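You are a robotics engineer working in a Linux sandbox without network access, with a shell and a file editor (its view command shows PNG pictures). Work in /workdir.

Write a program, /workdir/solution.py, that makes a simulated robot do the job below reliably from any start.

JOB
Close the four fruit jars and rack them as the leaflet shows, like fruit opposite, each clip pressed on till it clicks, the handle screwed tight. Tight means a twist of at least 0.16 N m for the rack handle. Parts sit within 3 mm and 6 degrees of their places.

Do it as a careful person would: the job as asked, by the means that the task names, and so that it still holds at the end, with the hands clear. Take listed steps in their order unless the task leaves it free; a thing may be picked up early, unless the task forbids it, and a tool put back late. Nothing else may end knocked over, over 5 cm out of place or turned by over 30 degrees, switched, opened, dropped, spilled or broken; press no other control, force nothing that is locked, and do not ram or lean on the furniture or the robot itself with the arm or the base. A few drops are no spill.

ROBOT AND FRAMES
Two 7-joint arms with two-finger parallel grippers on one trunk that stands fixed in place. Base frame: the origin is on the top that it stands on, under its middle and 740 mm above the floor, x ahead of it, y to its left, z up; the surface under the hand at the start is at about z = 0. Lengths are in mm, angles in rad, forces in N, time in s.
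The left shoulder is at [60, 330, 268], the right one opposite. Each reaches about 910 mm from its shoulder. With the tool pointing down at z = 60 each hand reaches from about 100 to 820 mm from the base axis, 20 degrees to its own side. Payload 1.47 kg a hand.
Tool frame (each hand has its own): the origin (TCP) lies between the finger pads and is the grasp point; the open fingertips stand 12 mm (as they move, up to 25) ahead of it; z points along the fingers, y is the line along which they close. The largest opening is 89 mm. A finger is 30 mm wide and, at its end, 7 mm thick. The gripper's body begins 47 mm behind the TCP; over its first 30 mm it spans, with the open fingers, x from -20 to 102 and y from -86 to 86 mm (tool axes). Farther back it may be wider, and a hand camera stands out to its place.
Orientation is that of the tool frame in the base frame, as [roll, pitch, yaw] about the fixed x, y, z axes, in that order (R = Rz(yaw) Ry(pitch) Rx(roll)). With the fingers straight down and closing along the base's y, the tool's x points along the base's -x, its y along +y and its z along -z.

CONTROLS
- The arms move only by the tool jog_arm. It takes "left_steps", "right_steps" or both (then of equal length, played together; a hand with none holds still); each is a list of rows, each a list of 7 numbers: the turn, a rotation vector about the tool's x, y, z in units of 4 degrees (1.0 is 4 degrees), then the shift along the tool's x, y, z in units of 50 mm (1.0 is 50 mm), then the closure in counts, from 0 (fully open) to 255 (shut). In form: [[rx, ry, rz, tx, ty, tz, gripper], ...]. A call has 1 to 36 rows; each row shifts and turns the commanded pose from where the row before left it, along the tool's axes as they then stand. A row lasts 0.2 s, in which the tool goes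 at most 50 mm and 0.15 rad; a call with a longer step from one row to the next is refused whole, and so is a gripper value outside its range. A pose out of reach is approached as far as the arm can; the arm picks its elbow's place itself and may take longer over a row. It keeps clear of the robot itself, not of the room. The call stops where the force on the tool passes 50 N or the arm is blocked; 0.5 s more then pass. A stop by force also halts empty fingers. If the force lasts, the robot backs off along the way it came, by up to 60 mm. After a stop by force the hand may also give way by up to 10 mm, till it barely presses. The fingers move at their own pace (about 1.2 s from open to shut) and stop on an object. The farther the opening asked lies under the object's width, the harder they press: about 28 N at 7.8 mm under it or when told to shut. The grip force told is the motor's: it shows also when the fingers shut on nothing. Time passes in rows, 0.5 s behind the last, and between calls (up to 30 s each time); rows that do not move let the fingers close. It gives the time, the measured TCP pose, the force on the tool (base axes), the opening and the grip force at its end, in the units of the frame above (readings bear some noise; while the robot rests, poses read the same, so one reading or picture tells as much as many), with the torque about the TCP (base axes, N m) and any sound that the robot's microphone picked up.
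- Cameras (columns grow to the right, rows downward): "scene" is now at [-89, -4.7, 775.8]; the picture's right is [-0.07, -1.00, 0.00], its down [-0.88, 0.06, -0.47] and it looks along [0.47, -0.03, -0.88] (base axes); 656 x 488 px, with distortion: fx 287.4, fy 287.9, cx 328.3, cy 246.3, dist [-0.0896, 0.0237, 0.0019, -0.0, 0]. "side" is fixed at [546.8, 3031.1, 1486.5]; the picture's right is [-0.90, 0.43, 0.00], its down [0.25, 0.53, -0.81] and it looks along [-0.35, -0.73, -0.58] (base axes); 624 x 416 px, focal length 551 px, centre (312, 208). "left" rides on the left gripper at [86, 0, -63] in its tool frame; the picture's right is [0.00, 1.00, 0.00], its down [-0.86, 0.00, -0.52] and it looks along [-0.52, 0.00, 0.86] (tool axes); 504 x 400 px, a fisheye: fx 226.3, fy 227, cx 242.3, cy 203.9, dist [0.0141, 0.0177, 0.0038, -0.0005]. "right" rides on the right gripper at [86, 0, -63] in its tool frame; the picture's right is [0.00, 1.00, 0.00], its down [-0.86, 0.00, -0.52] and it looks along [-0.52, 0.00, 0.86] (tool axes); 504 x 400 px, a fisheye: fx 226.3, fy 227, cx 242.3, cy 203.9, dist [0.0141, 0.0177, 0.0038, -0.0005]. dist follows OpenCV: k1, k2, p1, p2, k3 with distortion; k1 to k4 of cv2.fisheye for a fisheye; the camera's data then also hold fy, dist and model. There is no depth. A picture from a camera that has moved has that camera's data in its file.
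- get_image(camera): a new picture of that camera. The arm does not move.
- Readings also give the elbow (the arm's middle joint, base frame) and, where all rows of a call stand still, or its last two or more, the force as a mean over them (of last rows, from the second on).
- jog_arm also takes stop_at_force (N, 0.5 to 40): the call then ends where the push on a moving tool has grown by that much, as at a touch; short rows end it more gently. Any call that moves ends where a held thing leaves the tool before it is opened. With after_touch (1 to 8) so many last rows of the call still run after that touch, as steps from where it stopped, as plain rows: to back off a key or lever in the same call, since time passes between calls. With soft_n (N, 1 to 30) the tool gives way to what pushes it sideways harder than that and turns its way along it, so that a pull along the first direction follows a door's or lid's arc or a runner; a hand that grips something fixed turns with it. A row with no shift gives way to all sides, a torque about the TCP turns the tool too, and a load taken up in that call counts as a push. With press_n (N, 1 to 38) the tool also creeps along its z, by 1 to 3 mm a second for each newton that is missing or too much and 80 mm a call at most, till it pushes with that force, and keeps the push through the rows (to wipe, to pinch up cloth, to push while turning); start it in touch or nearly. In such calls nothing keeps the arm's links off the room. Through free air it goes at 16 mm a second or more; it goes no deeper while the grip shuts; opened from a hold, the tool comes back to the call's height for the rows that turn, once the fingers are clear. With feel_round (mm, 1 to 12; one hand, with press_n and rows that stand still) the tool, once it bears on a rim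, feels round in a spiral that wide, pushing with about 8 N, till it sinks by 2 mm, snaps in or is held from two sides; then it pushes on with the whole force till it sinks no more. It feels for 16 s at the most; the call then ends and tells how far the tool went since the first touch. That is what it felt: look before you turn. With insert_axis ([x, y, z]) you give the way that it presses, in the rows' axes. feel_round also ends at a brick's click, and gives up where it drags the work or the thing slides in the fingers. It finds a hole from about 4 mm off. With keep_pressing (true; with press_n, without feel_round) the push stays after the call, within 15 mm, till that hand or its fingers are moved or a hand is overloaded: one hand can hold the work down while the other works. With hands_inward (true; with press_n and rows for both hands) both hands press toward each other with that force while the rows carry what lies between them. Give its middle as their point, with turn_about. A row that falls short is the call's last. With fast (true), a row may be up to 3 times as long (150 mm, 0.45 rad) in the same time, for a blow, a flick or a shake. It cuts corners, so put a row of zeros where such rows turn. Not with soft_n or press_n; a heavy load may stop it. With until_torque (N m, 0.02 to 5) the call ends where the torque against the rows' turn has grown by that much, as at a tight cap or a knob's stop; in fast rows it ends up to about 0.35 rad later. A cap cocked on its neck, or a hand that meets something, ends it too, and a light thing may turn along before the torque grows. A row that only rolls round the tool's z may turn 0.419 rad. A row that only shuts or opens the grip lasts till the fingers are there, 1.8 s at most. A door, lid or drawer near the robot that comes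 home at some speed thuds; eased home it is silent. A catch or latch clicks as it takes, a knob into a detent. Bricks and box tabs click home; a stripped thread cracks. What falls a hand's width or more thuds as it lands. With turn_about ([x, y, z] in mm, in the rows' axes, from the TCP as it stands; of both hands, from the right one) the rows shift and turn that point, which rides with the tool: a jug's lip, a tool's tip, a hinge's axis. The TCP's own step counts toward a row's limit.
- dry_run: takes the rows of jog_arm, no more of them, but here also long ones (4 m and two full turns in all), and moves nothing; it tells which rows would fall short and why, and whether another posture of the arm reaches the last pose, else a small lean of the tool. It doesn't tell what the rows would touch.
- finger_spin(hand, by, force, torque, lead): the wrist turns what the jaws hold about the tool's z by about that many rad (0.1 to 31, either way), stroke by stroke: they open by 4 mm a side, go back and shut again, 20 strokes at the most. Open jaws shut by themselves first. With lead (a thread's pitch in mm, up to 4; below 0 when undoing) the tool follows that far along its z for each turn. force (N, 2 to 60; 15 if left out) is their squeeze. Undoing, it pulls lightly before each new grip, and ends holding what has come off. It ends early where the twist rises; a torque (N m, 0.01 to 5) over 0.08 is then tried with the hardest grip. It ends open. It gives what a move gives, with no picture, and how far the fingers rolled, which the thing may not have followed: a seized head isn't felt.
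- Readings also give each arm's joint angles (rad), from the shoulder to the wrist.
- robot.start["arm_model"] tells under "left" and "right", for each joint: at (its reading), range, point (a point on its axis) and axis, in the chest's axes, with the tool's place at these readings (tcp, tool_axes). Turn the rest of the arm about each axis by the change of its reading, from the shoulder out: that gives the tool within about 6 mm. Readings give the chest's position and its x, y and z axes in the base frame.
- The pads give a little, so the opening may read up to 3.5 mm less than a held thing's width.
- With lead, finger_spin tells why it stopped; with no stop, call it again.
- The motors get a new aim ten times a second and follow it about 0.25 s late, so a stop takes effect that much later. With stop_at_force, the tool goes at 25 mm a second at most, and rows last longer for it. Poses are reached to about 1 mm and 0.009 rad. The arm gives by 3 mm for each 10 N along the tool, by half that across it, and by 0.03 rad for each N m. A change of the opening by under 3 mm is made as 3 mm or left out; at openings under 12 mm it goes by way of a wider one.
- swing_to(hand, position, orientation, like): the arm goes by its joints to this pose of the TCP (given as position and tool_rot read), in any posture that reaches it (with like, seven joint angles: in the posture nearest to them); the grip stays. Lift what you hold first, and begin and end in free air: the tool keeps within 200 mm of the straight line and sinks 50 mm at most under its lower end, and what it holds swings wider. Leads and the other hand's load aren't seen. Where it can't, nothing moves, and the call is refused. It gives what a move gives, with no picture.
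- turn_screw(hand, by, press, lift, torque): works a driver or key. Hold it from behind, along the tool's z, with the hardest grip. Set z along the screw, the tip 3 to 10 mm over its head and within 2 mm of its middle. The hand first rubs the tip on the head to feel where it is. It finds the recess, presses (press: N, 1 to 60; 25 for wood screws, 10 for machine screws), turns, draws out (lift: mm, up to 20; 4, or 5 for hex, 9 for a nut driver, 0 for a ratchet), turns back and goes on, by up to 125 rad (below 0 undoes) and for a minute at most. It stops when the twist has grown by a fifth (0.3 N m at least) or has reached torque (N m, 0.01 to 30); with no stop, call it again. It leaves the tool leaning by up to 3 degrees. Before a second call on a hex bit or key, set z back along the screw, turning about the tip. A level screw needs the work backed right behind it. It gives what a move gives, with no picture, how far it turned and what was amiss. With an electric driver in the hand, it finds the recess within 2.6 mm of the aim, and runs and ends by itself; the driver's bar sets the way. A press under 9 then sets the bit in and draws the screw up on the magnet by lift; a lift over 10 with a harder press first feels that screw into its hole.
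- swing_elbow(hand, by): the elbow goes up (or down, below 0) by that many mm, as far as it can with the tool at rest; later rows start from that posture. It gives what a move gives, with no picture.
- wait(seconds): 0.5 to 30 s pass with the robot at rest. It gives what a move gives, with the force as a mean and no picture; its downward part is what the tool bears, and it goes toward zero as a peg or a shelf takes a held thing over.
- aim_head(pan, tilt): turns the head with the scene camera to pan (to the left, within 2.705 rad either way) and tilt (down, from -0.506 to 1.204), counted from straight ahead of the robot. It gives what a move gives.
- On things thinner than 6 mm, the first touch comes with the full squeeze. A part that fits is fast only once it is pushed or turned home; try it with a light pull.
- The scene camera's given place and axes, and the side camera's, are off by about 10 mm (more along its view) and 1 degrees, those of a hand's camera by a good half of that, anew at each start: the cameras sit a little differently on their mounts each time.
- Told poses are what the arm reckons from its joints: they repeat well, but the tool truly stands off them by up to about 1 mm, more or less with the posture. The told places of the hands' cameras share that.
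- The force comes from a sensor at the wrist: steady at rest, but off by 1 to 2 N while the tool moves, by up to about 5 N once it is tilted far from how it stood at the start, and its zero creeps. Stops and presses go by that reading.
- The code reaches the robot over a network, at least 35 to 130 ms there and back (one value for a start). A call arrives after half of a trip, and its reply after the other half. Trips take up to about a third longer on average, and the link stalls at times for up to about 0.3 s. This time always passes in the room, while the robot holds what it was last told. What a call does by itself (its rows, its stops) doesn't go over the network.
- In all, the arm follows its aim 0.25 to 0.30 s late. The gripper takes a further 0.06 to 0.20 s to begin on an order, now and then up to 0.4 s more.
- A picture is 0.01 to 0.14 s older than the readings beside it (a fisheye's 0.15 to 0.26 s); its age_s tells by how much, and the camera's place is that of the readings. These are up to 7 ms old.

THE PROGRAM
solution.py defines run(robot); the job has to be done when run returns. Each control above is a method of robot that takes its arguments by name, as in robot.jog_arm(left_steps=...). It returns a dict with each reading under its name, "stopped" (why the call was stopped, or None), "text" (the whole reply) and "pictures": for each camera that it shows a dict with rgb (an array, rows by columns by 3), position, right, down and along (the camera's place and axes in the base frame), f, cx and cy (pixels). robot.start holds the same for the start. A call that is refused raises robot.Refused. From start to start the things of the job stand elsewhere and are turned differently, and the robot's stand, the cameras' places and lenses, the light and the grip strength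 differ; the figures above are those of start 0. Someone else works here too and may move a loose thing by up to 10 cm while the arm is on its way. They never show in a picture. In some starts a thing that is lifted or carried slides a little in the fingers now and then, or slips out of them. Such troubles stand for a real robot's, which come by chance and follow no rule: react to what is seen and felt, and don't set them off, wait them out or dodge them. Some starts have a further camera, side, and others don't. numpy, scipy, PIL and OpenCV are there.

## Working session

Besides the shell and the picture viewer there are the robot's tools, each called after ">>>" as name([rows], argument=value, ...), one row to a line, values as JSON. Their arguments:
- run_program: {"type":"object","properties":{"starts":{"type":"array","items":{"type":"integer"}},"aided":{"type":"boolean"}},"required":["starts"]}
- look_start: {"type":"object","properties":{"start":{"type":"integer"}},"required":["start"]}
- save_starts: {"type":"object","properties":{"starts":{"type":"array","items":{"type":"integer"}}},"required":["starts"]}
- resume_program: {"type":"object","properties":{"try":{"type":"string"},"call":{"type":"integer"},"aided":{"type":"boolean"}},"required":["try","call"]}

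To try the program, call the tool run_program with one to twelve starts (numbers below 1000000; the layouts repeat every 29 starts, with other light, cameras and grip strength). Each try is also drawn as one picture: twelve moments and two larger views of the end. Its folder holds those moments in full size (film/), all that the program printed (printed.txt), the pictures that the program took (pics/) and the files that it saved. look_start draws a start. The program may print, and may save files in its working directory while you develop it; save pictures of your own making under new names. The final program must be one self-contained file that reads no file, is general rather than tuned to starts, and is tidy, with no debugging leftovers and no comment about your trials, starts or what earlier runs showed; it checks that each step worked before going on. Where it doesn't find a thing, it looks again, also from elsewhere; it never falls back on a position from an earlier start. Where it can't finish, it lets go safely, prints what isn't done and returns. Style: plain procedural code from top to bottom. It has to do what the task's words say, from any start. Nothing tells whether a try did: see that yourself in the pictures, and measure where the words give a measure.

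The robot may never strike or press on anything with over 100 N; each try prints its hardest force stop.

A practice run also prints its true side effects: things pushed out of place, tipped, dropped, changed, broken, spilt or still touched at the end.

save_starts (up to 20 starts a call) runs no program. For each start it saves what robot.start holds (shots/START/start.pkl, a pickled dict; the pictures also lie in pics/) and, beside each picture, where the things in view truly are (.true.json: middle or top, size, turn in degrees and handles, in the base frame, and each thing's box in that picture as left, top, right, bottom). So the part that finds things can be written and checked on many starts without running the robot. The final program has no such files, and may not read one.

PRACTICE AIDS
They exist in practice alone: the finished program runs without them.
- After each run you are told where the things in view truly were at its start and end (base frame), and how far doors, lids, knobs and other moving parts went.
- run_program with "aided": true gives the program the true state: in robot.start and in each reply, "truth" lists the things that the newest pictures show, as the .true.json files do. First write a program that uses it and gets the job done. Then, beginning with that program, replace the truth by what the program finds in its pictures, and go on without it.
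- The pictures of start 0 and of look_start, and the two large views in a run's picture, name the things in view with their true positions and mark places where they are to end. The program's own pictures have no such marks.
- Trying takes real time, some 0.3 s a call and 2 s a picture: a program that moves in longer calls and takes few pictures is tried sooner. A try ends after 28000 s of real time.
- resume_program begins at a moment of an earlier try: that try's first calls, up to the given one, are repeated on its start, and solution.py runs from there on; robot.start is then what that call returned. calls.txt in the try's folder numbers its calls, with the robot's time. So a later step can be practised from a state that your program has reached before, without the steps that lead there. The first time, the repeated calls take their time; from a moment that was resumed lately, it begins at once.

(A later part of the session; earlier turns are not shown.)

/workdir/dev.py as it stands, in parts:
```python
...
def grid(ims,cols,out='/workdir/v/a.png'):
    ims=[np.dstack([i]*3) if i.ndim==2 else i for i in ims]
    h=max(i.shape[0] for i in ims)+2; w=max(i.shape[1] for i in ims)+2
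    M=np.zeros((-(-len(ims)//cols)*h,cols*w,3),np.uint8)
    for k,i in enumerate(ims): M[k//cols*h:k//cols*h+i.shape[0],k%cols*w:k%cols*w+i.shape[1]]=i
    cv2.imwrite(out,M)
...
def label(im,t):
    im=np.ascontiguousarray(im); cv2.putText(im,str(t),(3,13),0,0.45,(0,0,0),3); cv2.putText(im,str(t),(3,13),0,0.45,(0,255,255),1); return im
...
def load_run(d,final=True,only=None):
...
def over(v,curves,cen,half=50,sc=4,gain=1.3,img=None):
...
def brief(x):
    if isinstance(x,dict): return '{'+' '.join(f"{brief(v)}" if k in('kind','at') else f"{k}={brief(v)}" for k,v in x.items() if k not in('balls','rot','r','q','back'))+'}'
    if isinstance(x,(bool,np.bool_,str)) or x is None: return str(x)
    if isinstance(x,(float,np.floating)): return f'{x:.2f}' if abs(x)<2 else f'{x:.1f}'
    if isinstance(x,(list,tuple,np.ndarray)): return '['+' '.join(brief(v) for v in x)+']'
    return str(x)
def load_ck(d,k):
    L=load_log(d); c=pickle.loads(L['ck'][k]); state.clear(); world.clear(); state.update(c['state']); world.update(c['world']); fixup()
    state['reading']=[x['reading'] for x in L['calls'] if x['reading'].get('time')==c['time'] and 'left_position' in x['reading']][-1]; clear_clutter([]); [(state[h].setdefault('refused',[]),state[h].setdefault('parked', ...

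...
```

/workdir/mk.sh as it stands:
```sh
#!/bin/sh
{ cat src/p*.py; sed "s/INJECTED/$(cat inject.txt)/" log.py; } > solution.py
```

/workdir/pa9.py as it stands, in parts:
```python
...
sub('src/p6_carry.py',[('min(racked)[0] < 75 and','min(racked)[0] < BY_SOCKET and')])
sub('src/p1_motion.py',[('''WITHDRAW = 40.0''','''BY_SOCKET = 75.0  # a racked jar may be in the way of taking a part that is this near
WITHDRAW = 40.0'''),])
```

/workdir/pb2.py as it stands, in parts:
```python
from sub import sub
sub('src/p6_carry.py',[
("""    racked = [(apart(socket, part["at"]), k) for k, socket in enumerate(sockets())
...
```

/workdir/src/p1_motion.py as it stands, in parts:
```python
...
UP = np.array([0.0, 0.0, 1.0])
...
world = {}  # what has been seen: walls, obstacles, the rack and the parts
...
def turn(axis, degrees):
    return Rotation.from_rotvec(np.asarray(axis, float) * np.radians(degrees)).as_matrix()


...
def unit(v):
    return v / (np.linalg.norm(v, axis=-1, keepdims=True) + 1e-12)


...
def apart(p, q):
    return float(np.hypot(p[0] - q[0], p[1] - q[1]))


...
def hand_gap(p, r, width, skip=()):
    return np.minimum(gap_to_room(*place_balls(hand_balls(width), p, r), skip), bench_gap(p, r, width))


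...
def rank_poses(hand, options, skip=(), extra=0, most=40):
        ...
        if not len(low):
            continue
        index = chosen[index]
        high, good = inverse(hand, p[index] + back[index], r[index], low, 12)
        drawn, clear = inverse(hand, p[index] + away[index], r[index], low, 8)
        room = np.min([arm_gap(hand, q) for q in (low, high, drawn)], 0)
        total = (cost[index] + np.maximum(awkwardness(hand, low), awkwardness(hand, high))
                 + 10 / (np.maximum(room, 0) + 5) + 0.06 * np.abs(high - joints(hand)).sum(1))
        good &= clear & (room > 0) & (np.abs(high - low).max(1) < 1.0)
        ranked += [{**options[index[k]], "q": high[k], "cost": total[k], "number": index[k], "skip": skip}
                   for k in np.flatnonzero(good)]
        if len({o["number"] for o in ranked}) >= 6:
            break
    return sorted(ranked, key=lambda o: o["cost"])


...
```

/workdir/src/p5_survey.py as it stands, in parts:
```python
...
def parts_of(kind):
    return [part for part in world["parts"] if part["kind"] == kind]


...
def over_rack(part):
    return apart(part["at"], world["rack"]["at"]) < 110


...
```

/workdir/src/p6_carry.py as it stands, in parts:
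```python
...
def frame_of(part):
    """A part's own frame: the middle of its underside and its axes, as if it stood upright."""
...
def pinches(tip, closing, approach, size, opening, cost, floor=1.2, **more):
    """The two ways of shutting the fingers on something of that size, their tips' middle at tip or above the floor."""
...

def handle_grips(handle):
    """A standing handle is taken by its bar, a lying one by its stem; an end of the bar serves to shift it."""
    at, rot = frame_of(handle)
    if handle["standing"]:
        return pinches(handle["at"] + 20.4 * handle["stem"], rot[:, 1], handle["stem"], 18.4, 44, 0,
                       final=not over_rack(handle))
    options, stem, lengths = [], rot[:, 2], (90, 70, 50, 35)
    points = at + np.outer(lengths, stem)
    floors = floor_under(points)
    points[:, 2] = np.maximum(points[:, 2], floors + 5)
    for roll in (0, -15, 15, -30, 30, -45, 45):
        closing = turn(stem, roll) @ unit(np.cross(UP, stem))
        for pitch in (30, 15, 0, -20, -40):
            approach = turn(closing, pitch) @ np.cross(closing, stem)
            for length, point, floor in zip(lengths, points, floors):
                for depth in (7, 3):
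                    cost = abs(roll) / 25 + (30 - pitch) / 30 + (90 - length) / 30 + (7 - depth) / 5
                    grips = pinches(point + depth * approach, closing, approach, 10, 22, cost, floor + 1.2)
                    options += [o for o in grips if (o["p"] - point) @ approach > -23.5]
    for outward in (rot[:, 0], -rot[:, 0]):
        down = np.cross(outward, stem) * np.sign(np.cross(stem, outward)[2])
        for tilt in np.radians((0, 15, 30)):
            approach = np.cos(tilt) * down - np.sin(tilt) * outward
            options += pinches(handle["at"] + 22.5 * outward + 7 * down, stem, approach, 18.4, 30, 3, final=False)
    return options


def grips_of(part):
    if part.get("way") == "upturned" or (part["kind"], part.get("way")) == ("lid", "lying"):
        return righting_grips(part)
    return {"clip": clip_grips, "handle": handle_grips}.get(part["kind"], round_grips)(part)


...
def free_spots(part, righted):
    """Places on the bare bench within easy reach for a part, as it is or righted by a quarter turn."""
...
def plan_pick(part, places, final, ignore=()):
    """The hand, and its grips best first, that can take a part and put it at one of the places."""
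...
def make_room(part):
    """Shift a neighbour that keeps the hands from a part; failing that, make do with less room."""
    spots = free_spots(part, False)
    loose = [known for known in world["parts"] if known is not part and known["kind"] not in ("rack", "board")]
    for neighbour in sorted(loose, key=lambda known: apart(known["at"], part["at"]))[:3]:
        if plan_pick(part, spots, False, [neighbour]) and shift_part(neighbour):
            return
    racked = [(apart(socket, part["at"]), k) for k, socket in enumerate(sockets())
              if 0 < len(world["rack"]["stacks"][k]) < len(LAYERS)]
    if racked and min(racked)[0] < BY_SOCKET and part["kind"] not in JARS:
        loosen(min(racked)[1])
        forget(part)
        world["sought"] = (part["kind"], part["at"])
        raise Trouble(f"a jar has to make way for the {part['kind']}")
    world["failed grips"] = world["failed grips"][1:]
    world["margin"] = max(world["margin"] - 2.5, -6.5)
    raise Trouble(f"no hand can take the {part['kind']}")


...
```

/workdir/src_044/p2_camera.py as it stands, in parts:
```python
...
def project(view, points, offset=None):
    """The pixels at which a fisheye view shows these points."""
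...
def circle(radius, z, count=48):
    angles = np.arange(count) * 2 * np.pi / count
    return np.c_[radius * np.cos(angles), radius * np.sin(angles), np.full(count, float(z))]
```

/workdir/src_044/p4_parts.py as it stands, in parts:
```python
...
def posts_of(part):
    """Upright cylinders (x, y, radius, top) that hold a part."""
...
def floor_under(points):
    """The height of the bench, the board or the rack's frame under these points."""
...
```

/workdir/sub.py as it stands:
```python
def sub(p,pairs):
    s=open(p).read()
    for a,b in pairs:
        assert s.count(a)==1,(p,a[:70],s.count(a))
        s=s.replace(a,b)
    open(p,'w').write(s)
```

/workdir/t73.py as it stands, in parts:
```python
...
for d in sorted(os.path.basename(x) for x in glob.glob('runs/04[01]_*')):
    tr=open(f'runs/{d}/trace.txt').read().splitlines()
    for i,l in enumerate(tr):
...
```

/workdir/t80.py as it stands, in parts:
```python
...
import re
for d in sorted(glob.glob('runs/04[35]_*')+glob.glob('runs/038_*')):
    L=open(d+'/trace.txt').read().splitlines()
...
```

```bash
cd /workdir && cat > pb3.py <<'EOF'
from sub import sub
import re
s=open('src/p6_carry.py').read()
a=s.index('def handle_grips(handle):'); b=s.index('def grips_of(part):')
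s=s[:a]+'''def stem_grips(point, stem, floor, cost):
    """Grips on a lying stem at a point, the fingertips above that floor; dearer where just their corners reach it."""
    options = []
    for roll in (0, -15, 15, -30, 30, -45, 45):
        closing = turn(stem, roll) @ unit(np.cross(UP, stem))
        for pitch in (30, 15, 0, -20, -40):
            approach = turn(closing, pitch) @ np.cross(closing, stem)
            for depth in (7, 3):
                for option in pinches(point + depth * approach, closing, approach, 10, 22, cost, floor + 1.2):
                    short = max(0, (point - option["p"]) @ approach - 23.5)
                    option["cost"] += abs(roll) / 25 + (30 - pitch) / 30 + (7 - depth) / 5 + short
                    if short <= abs(pitch) / 8:
                        options.append(option)
    return options


def handle_grips(handle):
    """A standing handle is taken by its bar, a lying one by its stem; an end of the bar serves to shift it."""
    at, rot = frame_of(handle)
    if handle["standing"]:
        return pinches(handle["at"] + 20.4 * handle["stem"], rot[:, 1], handle["stem"], 18.4, 44, 0,
                       final=not over_rack(handle))
    options, stem = [], rot[:, 2]
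    for length in (90, 103, 70, 50, 35):
        point = at + length * stem
        point[2] = max(point[2], floor_under(point) + 5)
        for floor in set(floor_under(point + circle(18, 0, 12))):
            options += stem_grips(point, stem, floor, abs(90 - length) / 30)
    for outward in (rot[:, 0], -rot[:, 0]):
        down = np.cross(outward, stem) * np.sign(np.cross(stem, outward)[2])
        for tilt in np.radians((0, 15, 30)):
            approach = np.cos(tilt) * down - np.sin(tilt) * outward
            options += pinches(handle["at"] + 22.5 * outward + 7 * down, stem, approach, 18.4, 30, 3, final=False)
    return options


'''+s[b:]
open('src/p6_carry.py','w').write(s)
sub('src/p1_motion.py',[("good &= clear & (room > 0) &","good &= clear & (room > world[\"margin\"] - 1) &")])
EOF
python pb3.py; cat > t83.py <<'EOF'
exec(open('dev.py').read())
for d in sorted(glob.glob('runs/04[35]_*')+glob.glob('runs/038_*')):
    d=d[5:]
    ks=[int(l.split()[1][2:]) for l in open(f'runs/{d}/trace.txt') if l.startswith('== ') and '[4, 4, 4, 4]' in l]
    if not ks or (len(sys.argv)>1 and not any(a in d for a in sys.argv[1:])): continue
    load_ck(d,ks[0]); H=parts_of('handle')
    if not H: continue
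    h=H[0]; t=time.time(); out=[]
    for final,goal in ((True,free_spots(h,True)),(False,free_spots(h,False))):
        pl=plan_pick(h,goal,final)
        out.append(pl and [(pl[0][0],brief(o['cost']),brief(o['load']['at']),round(np.degrees(np.arccos(-o['r'][2,2]))),brief(hand_gap(o['p'][None],o['r'][None],o['opening'],[h])[0])) for o in pl[1][:1]])
    print(d,int(d.split('start')[1])%29,brief(h['at']),str(out).replace("'",''),round(time.time()-t,1))
EOF
python t83.py
```

```text
038_start30 1 [308.3 -447.0 9.4] [[(r, 10.0, [-90.0 0.00 21.5], 4, 2.2)], [(r, 5.8, [-103.0 0.00 19.6], 16, 7.5)]] 3.0
038_start31 2 [349.3 -701.6 9.1] [[(r, 4.5, [-90.0 0.00 17.5], 1, 7.4)], [(r, 3.8, [90.0 -0.00 17.5], 1, 7.4)]] 1.9
038_start32 3 [309.9 -716.2 12.8] [[(r, 4.7, [-90.0 0.00 17.5], 15, 11.5)], [(r, 4.0, [90.0 -0.00 17.5], 15, 11.5)]] 2.4
038_start33 4 [169.7 -370.9 9.0] [[(r, 14.3, [-70.0 -0.00 22.5], 3, 1.30)], [(r, 8.2, [84.6 0.00 -7.2], 23, 1.61)]] 4.8
038_start36 7 [301.6 -102.7 11.2] [[(r, 3.9, [86.9 -0.00 46.2], 21, 21.1)], [(r, 2.8, [90.0 -0.00 17.5], 0, 26.8)]] 1.8
038_start72 14 [429.4 -520.6 9.0] [[(r, 6.5, [-33.8 0.00 32.4], 22, 9.6)], [(r, 5.2, [-23.0 -134.6 38.2], 30, 15.1)]] 2.0
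038_start77 19 [243.9 -252.8 14.5] [[(l, 5.2, [-48.3 0.00 30.4], 13, 11.7)], [(l, 4.5, [-48.3 0.00 30.4], 13, 11.7)]] 3.8
038_start80 22 [613.5 -361.1 10.1] [[(r, 4.3, [-90.0 -0.00 20.1], 15, 17.9)], [(r, 3.7, [-90.0 -0.00 20.1], 15, 17.9)]] 1.8
038_start82 24 [174.7 -508.1 9.5] [[(r, 3.0, [77.9 0.00 65.7], 34, 28.0)], [(r, 3.0, [-77.9 -0.00 65.7], 34, 19.0)]] 1.6
038_start84 26 [483.6 -209.6 9.0] [[(r, 4.4, [86.9 0.00 43.5], 15, 6.3)], [(r, 3.2, [90.0 -0.00 17.5], 0, 10.7)]] 2.2
043_start140 24 [175.2 -507.9 10.5] [[(r, 3.0, [77.9 -0.00 64.7], 34, 28.2)], [(r, 3.0, [-77.9 0.00 64.7], 34, 19.6)]] 1.6
043_start141 25 [215.4 -592.9 15.5] [[(r, 2.3, [-77.9 0.00 62.5], 31, 16.5)], [(r, 2.1, [-77.9 0.00 62.5], 31, 16.5)]] 1.7
043_start142 26 [483.3 -210.4 11.0] [[(r, 4.3, [86.9 -0.00 41.6], 15, 7.5)], [(r, 3.1, [90.0 -0.00 17.5], 0, 11.2)]] 2.7
043_start143 27 [404.8 -510.5 9.1] [None, [(r, 4.6, [96.8 -0.00 -13.9], 20, 10.4)]] 1.9
043_start144 28 [219.8 -404.5 19.0] [[(l, 4.5, [86.9 0.00 40.8], 19, 6.5)], [(l, 4.1, [86.9 0.00 40.8], 19, 6.5)]] 3.9
043_start145 0 [570.3 -478.9 11.0] [[(r, 3.4, [-86.9 -0.00 43.2], 25, 31.9)], [(r, 3.1, [-86.9 -0.00 43.2], 25, 31.9)]] 1.8
043_start146 1 [304.3 -444.4 9.0] [None, [(r, 5.8, [-103.0 0.00 19.8], 16, 8.2)]] 2.9
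043_start147 2 [347.9 -702.2 10.9] [[(r, 3.9, [86.9 -0.00 45.0], 23, 11.4)], [(r, 3.6, [-86.9 0.00 45.0], 23, 11.4)]] 1.6
043_start148 3 [310.9 -714.2 9.4] [[(r, 4.7, [-90.0 0.00 20.8], 15, 11.0)], [(r, 4.1, [90.0 -0.00 20.8], 15, 11.0)]] 2.0
043_start149 4 [169.0 -372.1 10.9] [[(r, 8.2, [-90.0 0.00 22.7], 30, 2.2)], [(r, 7.3, [84.6 0.00 -8.2], 24, 2.8)]] 6.8
043_start150 5 [500.7 -581.6 9.0] [[(r, 2.9, [-86.9 -0.00 43.6], 15, 22.4)], [(r, 2.6, [-86.9 -0.00 43.6], 15, 22.4)]] 1.6
043_start151 6 [447.3 -408.4 9.0] [[(r, 4.2, [-90.0 0.00 17.5], 0, 33.1)], [(r, 3.1, [-90.0 0.00 17.5], 0, 33.1)]] 2.0
045_start154 9 [447.4 -541.9 10.5] [[(r, 2.6, [77.9 -0.00 67.6], 30, 33.4)], [(r, 2.8, [77.9 -0.00 67.6], 30, 33.4)]] 2.4
045_start158 13 [292.6 -427.1 9.0] [[(r, 10.7, [-48.1 -0.00 38.6], 17, 2.0)], [(r, 9.9, [-48.1 -0.00 38.6], 17, 2.0)]] 2.3
```

```bash
cd /workdir
echo "045_start152 10" > resume.txt && sh mk.sh
```

```text
(no output)
```

>>> resume_program(try="runs/045_start152", call=406, aided=true)

```text
start 152: the program ran to its end; ended at 2572 s after 1442 calls; force stops 0; side effects: none; picture: runs/046_start152/film.png
truly, at the start (base frame, mm): preserving rack middle [185.0, -46.0, 15.0], turned 10.0 degrees; cherry jar middle [184.0, 233.0, 35.0], turned -120.0 degrees; rubber ring middle [259.0, -230.0, 18.0], turned -90.0 degrees; glass lid middle [314.0, 137.0, 7.0], turned 176.0 degrees; yellow plum jar middle [311.0, 248.0, 35.0], turned 44.0 degrees; rubber ring middle [259.0, -320.0, 18.0], turned -90.0 degrees; glass lid middle [519.0, 203.0, 7.0], turned -178.0 degrees; cherry jar middle [351.0, 14.0, 35.0], turned 171.0 degrees; rubber ring middle [349.0, -230.0, 18.0], turned -90.0 degrees; glass lid middle [417.0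, 106.0, 7.0], turned -165.0 degrees; yellow plum jar middle [216.0, 355.0, 35.0], turned -14.0 degrees; rubber ring middle [349.0, -320.0, 18.0], turned -90.0 degrees; glass lid middle [407.0, 209.0, 7.0], turned -112.0 degrees; spring clip middle [302.0, -434.0, 8.0], turned -150.0 degrees; spring clip middle [564.0, -363.0, 8.0], turned -90.0 degrees; spring clip middle [414.0, -448.0, 8.0], turned 54.0 degrees
truly, at the end (base frame, mm): preserving rack middle [185.0, -46.0, 15.0], turned 10.0 degrees; cherry jar middle [220.0, 4.0, 43.0], turned -100.0 degrees; rubber ring middle [220.0, 4.0, 70.0], turned -31.0 degrees; glass lid middle [314.0, 137.0, 7.0], turned 176.0 degrees; yellow plum jar middle [236.0, -82.0, 43.0], turned 24.0 degrees; rubber ring middle [134.0, -12.0, 70.0], turned -91.0 degrees; glass lid middle [519.0, 203.0, 7.0], turned -178.0 degrees; cherry jar middle [150.0, -98.0, 43.0], turned -169.0 degrees; rubber ring middle [359.0, -66.0, 28.0], turned 48.0 degrees; glass lid middle [417.0, 106.0, 7.0], turned -165.0 degrees; yellow plum jar middle [134.0, -12.0, 43.0], turned 44.0 degrees; rubber ring middle [150.0, -98.0, 70.0], turned -127.0 degrees; glass lid middle [407.0, 209.0, 7.0], turned -112.0 degrees; spring clip middle [302.0, -434.0, 8.0], turned -150.0 degrees; spring clip middle [564.0, -363.0, 8.0], turned -90.0 degrees; spring clip middle [414.0, -448.0, 8.0], turned 54.0 degrees
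Starting a step over: the handle isn't where it was.
Starting a step over: the ring isn't where it was.
Starting a step over: no ring is to be seen.
Starting a step over: no ring is to be seen.
Starting a step over: no ring is to be seen.
Starting a step over: no ring is to be seen.
Starting a step over: no ring is to be seen.
Starting a step over: no ring is to be seen.
Starting a step over: no ring is to be seen.
Starting a step over: no ring is to be seen.
Starting a step over: no ring is to be seen.
Starting a step over: no ring is to be seen.
Starting a step over: no ring is to be seen.
Starting a step over: no ring is to be seen.
Starting a step over: no ring is to be seen.
Starting a step over: no ring is to be seen.
```

```bash
cd /workdir && head -30 runs/046_start152/trace.txt | cut -c1-230
```

```text
== ck0 564.0 advance [2, 2, 2, 1]
564 v0 plan_pick (ring False None) [0.4s]
564 v0 plan_pick (ring False (left {size: 10.4 opening: 22 cost: 2.18} tilt 22)) [1.0s]
564 v0 plan_pick (handle False (left {size: 10 opening: 22 cost: 3.0} tilt 15)) [0.8s]
570 v1 see_again ({handle [301.1 -103.1 12.1] s0.61} -> None) [0.0s]
570 pick TROUBLE the handle isn't where it was
570 make_room TROUBLE the handle isn't where it was
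570 RETRY the handle isn't where it was
581 v4 search_near ([301.1 -103.1 12.1] [{handle [294.9 -113.6 10.2] s0.19}]) [1.2s]
581 v4 plan_pick (ring False None) [0.4s]
581 v4 plan_pick (ring False (left {size: 10.4 opening: 22 cost: 1.79} tilt 22)) [1.0s]
581 v4 plan_pick (handle False (left {size: 10 opening: 22 cost: 3.29} tilt 15)) [0.7s]
592 v5 see_again ({handle [294.9 -113.6 10.2] s0.19} -> {handle [294.9 -113.6 10.2] s0.19}) [0.0s]
604 v5 pick ({handle size: 10 opening: 22 [67.9 0.2 38.5]} 10.1) [0.2s]
615 v5 touch_down ([412.8 56.1 10.0] high 1.91) [0.1s]
620 v5 make_room {ring [289.6 -110.5 9.5] tilt: [19.2 -9.8] s0.74} [2.6s]
== ck1 619.9 advance [2, 2, 2, 1]
620 v5 plan_pick (ring False (left {size: 10.4 opening: 22 cost: 3.34} tilt 22)) [1.1s]
626 v6 see_again ({ring [289.6 -110.5 9.5] tilt: [19.2 -9.8] s0.74} -> None) [0.0s]
626 pick TROUBLE the ring isn't where it was
626 RETRY the ring isn't where it was
637 v9 search_near ([289.6 -110.5 9.5] []) [0.8s]
   ~ 640.1 left [1.17, -0.0, 0.0, 2.22, -0.0, 0.92, -2.5] [1.03, 0.0, 0.14, 2.22, 0.0, 0.92, -2.5]
   ~ 653.6 left [1.17, -0.0, 0.0, 2.22, 0.0, 0.92, -1.45] [0.98, -0.0, 0.18, 2.22, 0.0, 0.92, -1.46]
664 v10 lies_on_jar (lid np.False_ [-7.6 -5.3 0.0]) [0.0s]
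664 v10 lies_on_jar (ring False [-7.9 -7.9 0.0]) [0.0s]
664 v10 inspect (3 [plum]) [0.8s]
== ck2 664.0 advance [2, 2, 2, 1]
704 v18 see_rack (True {rack [183.9 -47.4 0.0] yaw: 10.24}) [1.0s]
704 v18 take_stock [{rack [183.9 -47.4 0.0] yaw: 10.24} {board [302.7 -271.7 0.0] yaw: 0.07} {clip [299.7 -427.8 0.0] yaw: 32.11 way: lying s0.51} {clip [558.8 -364.1 0.0] yaw: 86.83 way: lying s0.5} {clip [471.7 -349.3 0.0] yaw: 
```

```bash
cd /workdir && cat > t85.py <<'EOF'
exec(open('dev.py').read())
V=load_run('046_start152',only=lambda n,e:n<30)
ims=[]
for v in V:
    if v['n'] in (0,2,3,4): c=np.array([295,-110,12.])
    else: c=np.array([359,-66,28.])
    d=np.linalg.norm(v['place']-c); u=project(v,c)
    if v['n'] in (0,2,3,4) or (d<470 and 40<u[0]<460 and 40<u[1]<360 and v['n']>4):
        ims.append(label(over(v,[],c,45*300/d,150/(45*300/d)),f"{v['n']} {d:.0f}"))
    if v['n'] in (0,7): print([(t['centre'],t.get('tilt')) for t in v['truth'] if 'ring' in t['name']])
grid(ims[:15],5)
EOF
python t85.py
```

```text
[([220.0, 4.0, 70.0], 0), ([134.0, -12.0, 70.0], 0), ([289.0, -111.0, 12.0], 22), ([150.0, -98.0, 70.0], 0), ([302.0, -434.0, 8.0], 90), ([564.0, -363.0, 8.0], 90), ([414.0, -448.0, 8.0], 90)]
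[([220.0, 4.0, 70.0], 0), ([134.0, -12.0, 70.0], 0), ([359.0, -66.0, 28.0], 100), ([150.0, -98.0, 70.0], 0), ([302.0, -434.0, 8.0], 90), ([564.0, -363.0, 8.0], 90), ([414.0, -448.0, 8.0], 90)]
```

View /workdir/v/a.png

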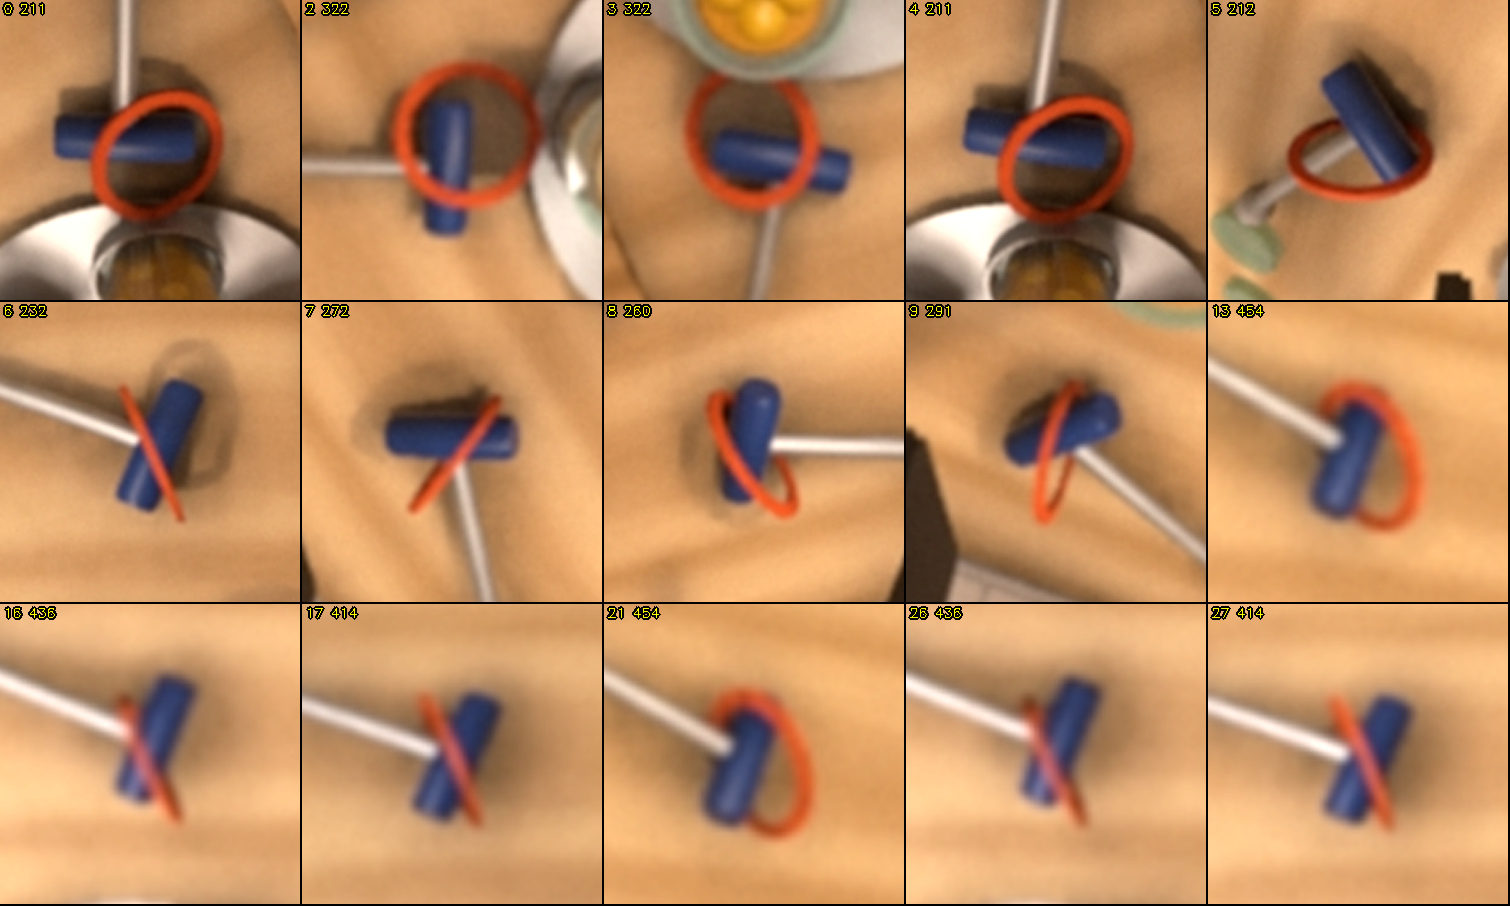

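```bash
cd /workdir && cat > pb4.py <<'EOF'
from sub import sub
sub('src/p6_carry.py',[
("""    loose = [known for known in world["parts"] if known is not part and known["kind"] not in ("rack", "board")]
    for neighbour in sorted(loose, key=lambda known: apart(known["at"], part["at"]))[:3]:
""","""    beside = [known for known in world["parts"] if known is not part and known["kind"] not in ("rack", "board")
              and not (np.any(part.get("tilt")) and any(apart(post, part["at"]) < 26 for post in posts_of(known)))]
    for neighbour in sorted(beside, key=lambda known: apart(known["at"], part["at"]))[:3]:
"""),
("""Shift a neighbour that keeps the hands from a part; failing that, make do with less room.""",
 """Shift a neighbour that keeps the hands from a part, unless the part lies on it; else make do with less room."""),
])
EOF
python pb4.py; sh mk.sh
```

```text
(no output)
```

>>> resume_program(try="runs/045_start152", call=406, aided=true)

```text
start 152: the program ran to its end; ended at 1714 s after 770 calls; force stops 0; side effects: none; picture: runs/047_start152/film.png
truly, at the start (base frame, mm): preserving rack middle [185.0, -46.0, 15.0], turned 10.0 degrees; cherry jar middle [184.0, 233.0, 35.0], turned -120.0 degrees; rubber ring middle [259.0, -230.0, 18.0], turned -90.0 degrees; glass lid middle [314.0, 137.0, 7.0], turned 176.0 degrees; yellow plum jar middle [311.0, 248.0, 35.0], turned 44.0 degrees; rubber ring middle [259.0, -320.0, 18.0], turned -90.0 degrees; glass lid middle [519.0, 203.0, 7.0], turned -178.0 degrees; cherry jar middle [351.0, 14.0, 35.0], turned 171.0 degrees; rubber ring middle [349.0, -230.0, 18.0], turned -90.0 degrees; glass lid middle [417.0, 106.0, 7.0], turned -165.0 degrees; yellow plum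 jar middle [216.0, 355.0, 35.0], turned -14.0 degrees; rubber ring middle [349.0, -320.0, 18.0], turned -90.0 degrees; glass lid middle [407.0, 209.0, 7.0], turned -112.0 degrees; spring clip middle [302.0, -434.0, 8.0], turned -150.0 degrees; spring clip middle [564.0, -363.0, 8.0], turned -90.0 degrees; spring clip middle [414.0, -448.0, 8.0], turned 54.0 degrees
truly, at the end (base frame, mm): preserving rack middle [184.0, -46.0, 15.0], turned 10.0 degrees; cherry jar middle [219.0, 5.0, 43.0], turned -100.0 degrees; rubber ring middle [219.0, 5.0, 70.0], turned -31.0 degrees; glass lid middle [133.0, -10.0, 78.0], turned -164.0 degrees; yellow plum jar middle [234.0, -82.0, 43.0], turned 67.0 degrees; rubber ring middle [132.0, -9.0, 70.0], turned -90.0 degrees; glass lid middle [234.0, -82.0, 78.0], turned 84.0 degrees; cherry jar middle [148.0, -98.0, 43.0], turned -169.0 degrees; rubber ring middle [234.0, -82.0, 70.0], turned 1.0 degrees; glass lid middle [149.0, -98.0, 78.0], turned 96.0 degrees; yellow plum jar middle [132.0, -9.0, 43.0], turned 46.0 degrees; rubber ring middle [149.0, -97.0, 70.0], turned -126.0 degrees; glass lid middle [219.0, 5.0, 78.0], turned -113.0 degrees; spring clip middle [148.0, -98.0, 79.0], turned 100.0 degrees; spring clip middle [132.0, -9.0, 79.0], turned 101.0 degrees; spring clip middle [234.0, -82.0, 79.0], turned 100.0 degrees
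Starting a step over: a jar has to make way for the ring.
Starting a step over: the ring isn't between the fingers.
Starting a step over: the ring isn't between the fingers.
Starting a step over: no hand can take the ring.
Starting a step over: the ring isn't between the fingers.
Starting a step over: no hand can take the lid.
Starting a step over: the clip doesn't let the fingers down.
```

```bash
cd /workdir && grep -n -B3 -E "RETRY" runs/047_start152/trace.txt | cut -c1-200 | head -60; tail -22 runs/047_start152/trace.txt | cut -c1-150
```

```text
4-564 v0 plan_pick (ring False None) [0.4s]
5-564 v0 plan_pick (ring False None) [0.4s]
6-564 make_room TROUBLE a jar has to make way for the ring
7:564 RETRY a jar has to make way for the ring
--
17-602 v4 plan_pick (ring False (left {size: 6.5 opening: 20 cost: 8.2} tilt 15)) [1.7s]
18-610 v5 see_again ({ring [288.5 -111.2 11.2] tilt: [23.4 -10.2] s0.64} -> {ring [288.6 -111.3 11.2] tilt: [23.4 -10.2] s0.73}) [0.0s]
19-622 pick TROUBLE the ring isn't between the fingers
20:622 RETRY the ring isn't between the fingers
--
22-638 v8 plan_pick (ring False (left {size: 6.5 opening: 14 cost: 15.76} tilt 15)) [1.2s]
23-651 v9 see_again ({ring [290.0 -110.7 8.8] tilt: [17.5 -9.4] s0.74} -> {ring [290.0 -111.0 8.8] tilt: [17.5 -9.4] s0.56}) [0.0s]
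24-662 pick TROUBLE the ring isn't between the fingers
25:662 RETRY the ring isn't between the fingers
--
31-674 v12 plan_pick (ring False None) [0.4s]
32-674 v12 plan_pick (ring False None) [0.4s]
33-674 make_room TROUBLE no hand can take the ring
34:674 RETRY no hand can take the ring
35-674 v12 plan_pick (ring False (left {size: 6.5 opening: 14 cost: 14.64} tilt 19)) [1.1s]
36-686 v13 see_again ({ring [290.9 -112.0 9.1] tilt: [15.1 -14.0] s0.69} -> {ring [290.3 -112.2 9.1] tilt: [15.1 -14.0] s0.75}) [0.0s]
37-697 pick TROUBLE the ring isn't between the fingers
38:697 RETRY the ring isn't between the fingers
--
98-964 v33 plan_pick (lid False None) [0.2s]
99-964 v33 plan_pick (lid False None) [0.2s]
100-964 make_room TROUBLE no hand can take the lid
101:964 RETRY no hand can take the lid
--
137-1180 v42 plan_pick (clip True (left {size: 64.4 opening: 72 cost: 5.03} tilt 30)) [0.5s]
138-1202 v43 see_again ({clip [299.7 -427.8 0.0] yaw: 32.11 way: lying s0.51} -> {clip [297.1 -425.0 0.0] yaw: 32.4 way: lying s0.37}) [0.0s]
139-1211 pick TROUBLE the clip doesn't let the fingers down
140:1211 RETRY the clip doesn't let the fingers down
1583 v57 spin (180 False Mz 0.03 z 159.3 F [6.0 2.7 3.5]) [0.0s]
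1592 v57 spin (-180 False Mz 0.0 z 155.3 F [0.9 0.7 -0.7]) [0.0s]
1604 v57 spin (180 False Mz -0.01 z 157.8 F [6.9 3.3 1.6]) [0.0s]
1612 v57 spin (-180 False Mz 0.0 z 155.3 F [0.9 0.3 0.2]) [0.0s]
1624 v57 spin (180 False Mz 0.0 z 156.6 F [3.6 1.5 3.2]) [0.0s]
1632 v57 spin (-180 False Mz 0.01 z 153.8 F [0.7 0.2 -0.2]) [0.0s]
1644 v57 spin (180 False Mz 0.03 z 155.2 F [1.9 2.8 3.5]) [0.0s]
1652 v57 spin (-180 False Mz 0.01 z 152.4 F [0.9 0.5 -0.2]) [0.0s]
1664 v57 spin (180 False Mz 0.03 z 153.8 F [4.9 0.9 3.3]) [0.0s]
1672 v57 spin (-180 False Mz 0.0 z 150.7 F [0.6 0.2 -0.3]) [0.0s]
1684 v57 spin (180 False Mz 0.03 z 153.0 F [2.6 2.4 4.2]) [0.0s]
1692 v57 spin (-180 False Mz 0.01 z 150.9 F [0.5 0.1 -0.2]) [0.0s]
   ! 1700.0 traced/add_handle/screw_down/spin None stopped in row 14 (right hand): the torque grew by the amount asked; the commanded pose is now the 
1700 v57 spin (180 True Mz -0.11 z 152.7 F [1.5 1.1 0.4]) [0.0s]
1701 v57 spin (3 False Mz 0.17 z 152.6 F [0.4 -1.6 5.6]) [0.0s]
1702 v57 spin (3 False Mz 0.19 z 152.6 F [-1.2 -3.0 7.8]) [0.0s]
1702 v57 spin (3 False Mz 0.23 z 152.6 F [-0.3 -2.5 5.4]) [0.0s]
1703 v57 spin (3 False Mz 0.27 z 152.6 F [-0.3 -2.2 5.9]) [0.0s]
1703 v57 screw_down (None [-0.05 0.15 0.27]) [0.6s]
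== ck15 1707.2 stand_down [4, 4, 4, 4]
== ck16 1707.2 recover [4, 4, 4, 4]
real 1678 cpu 66
```

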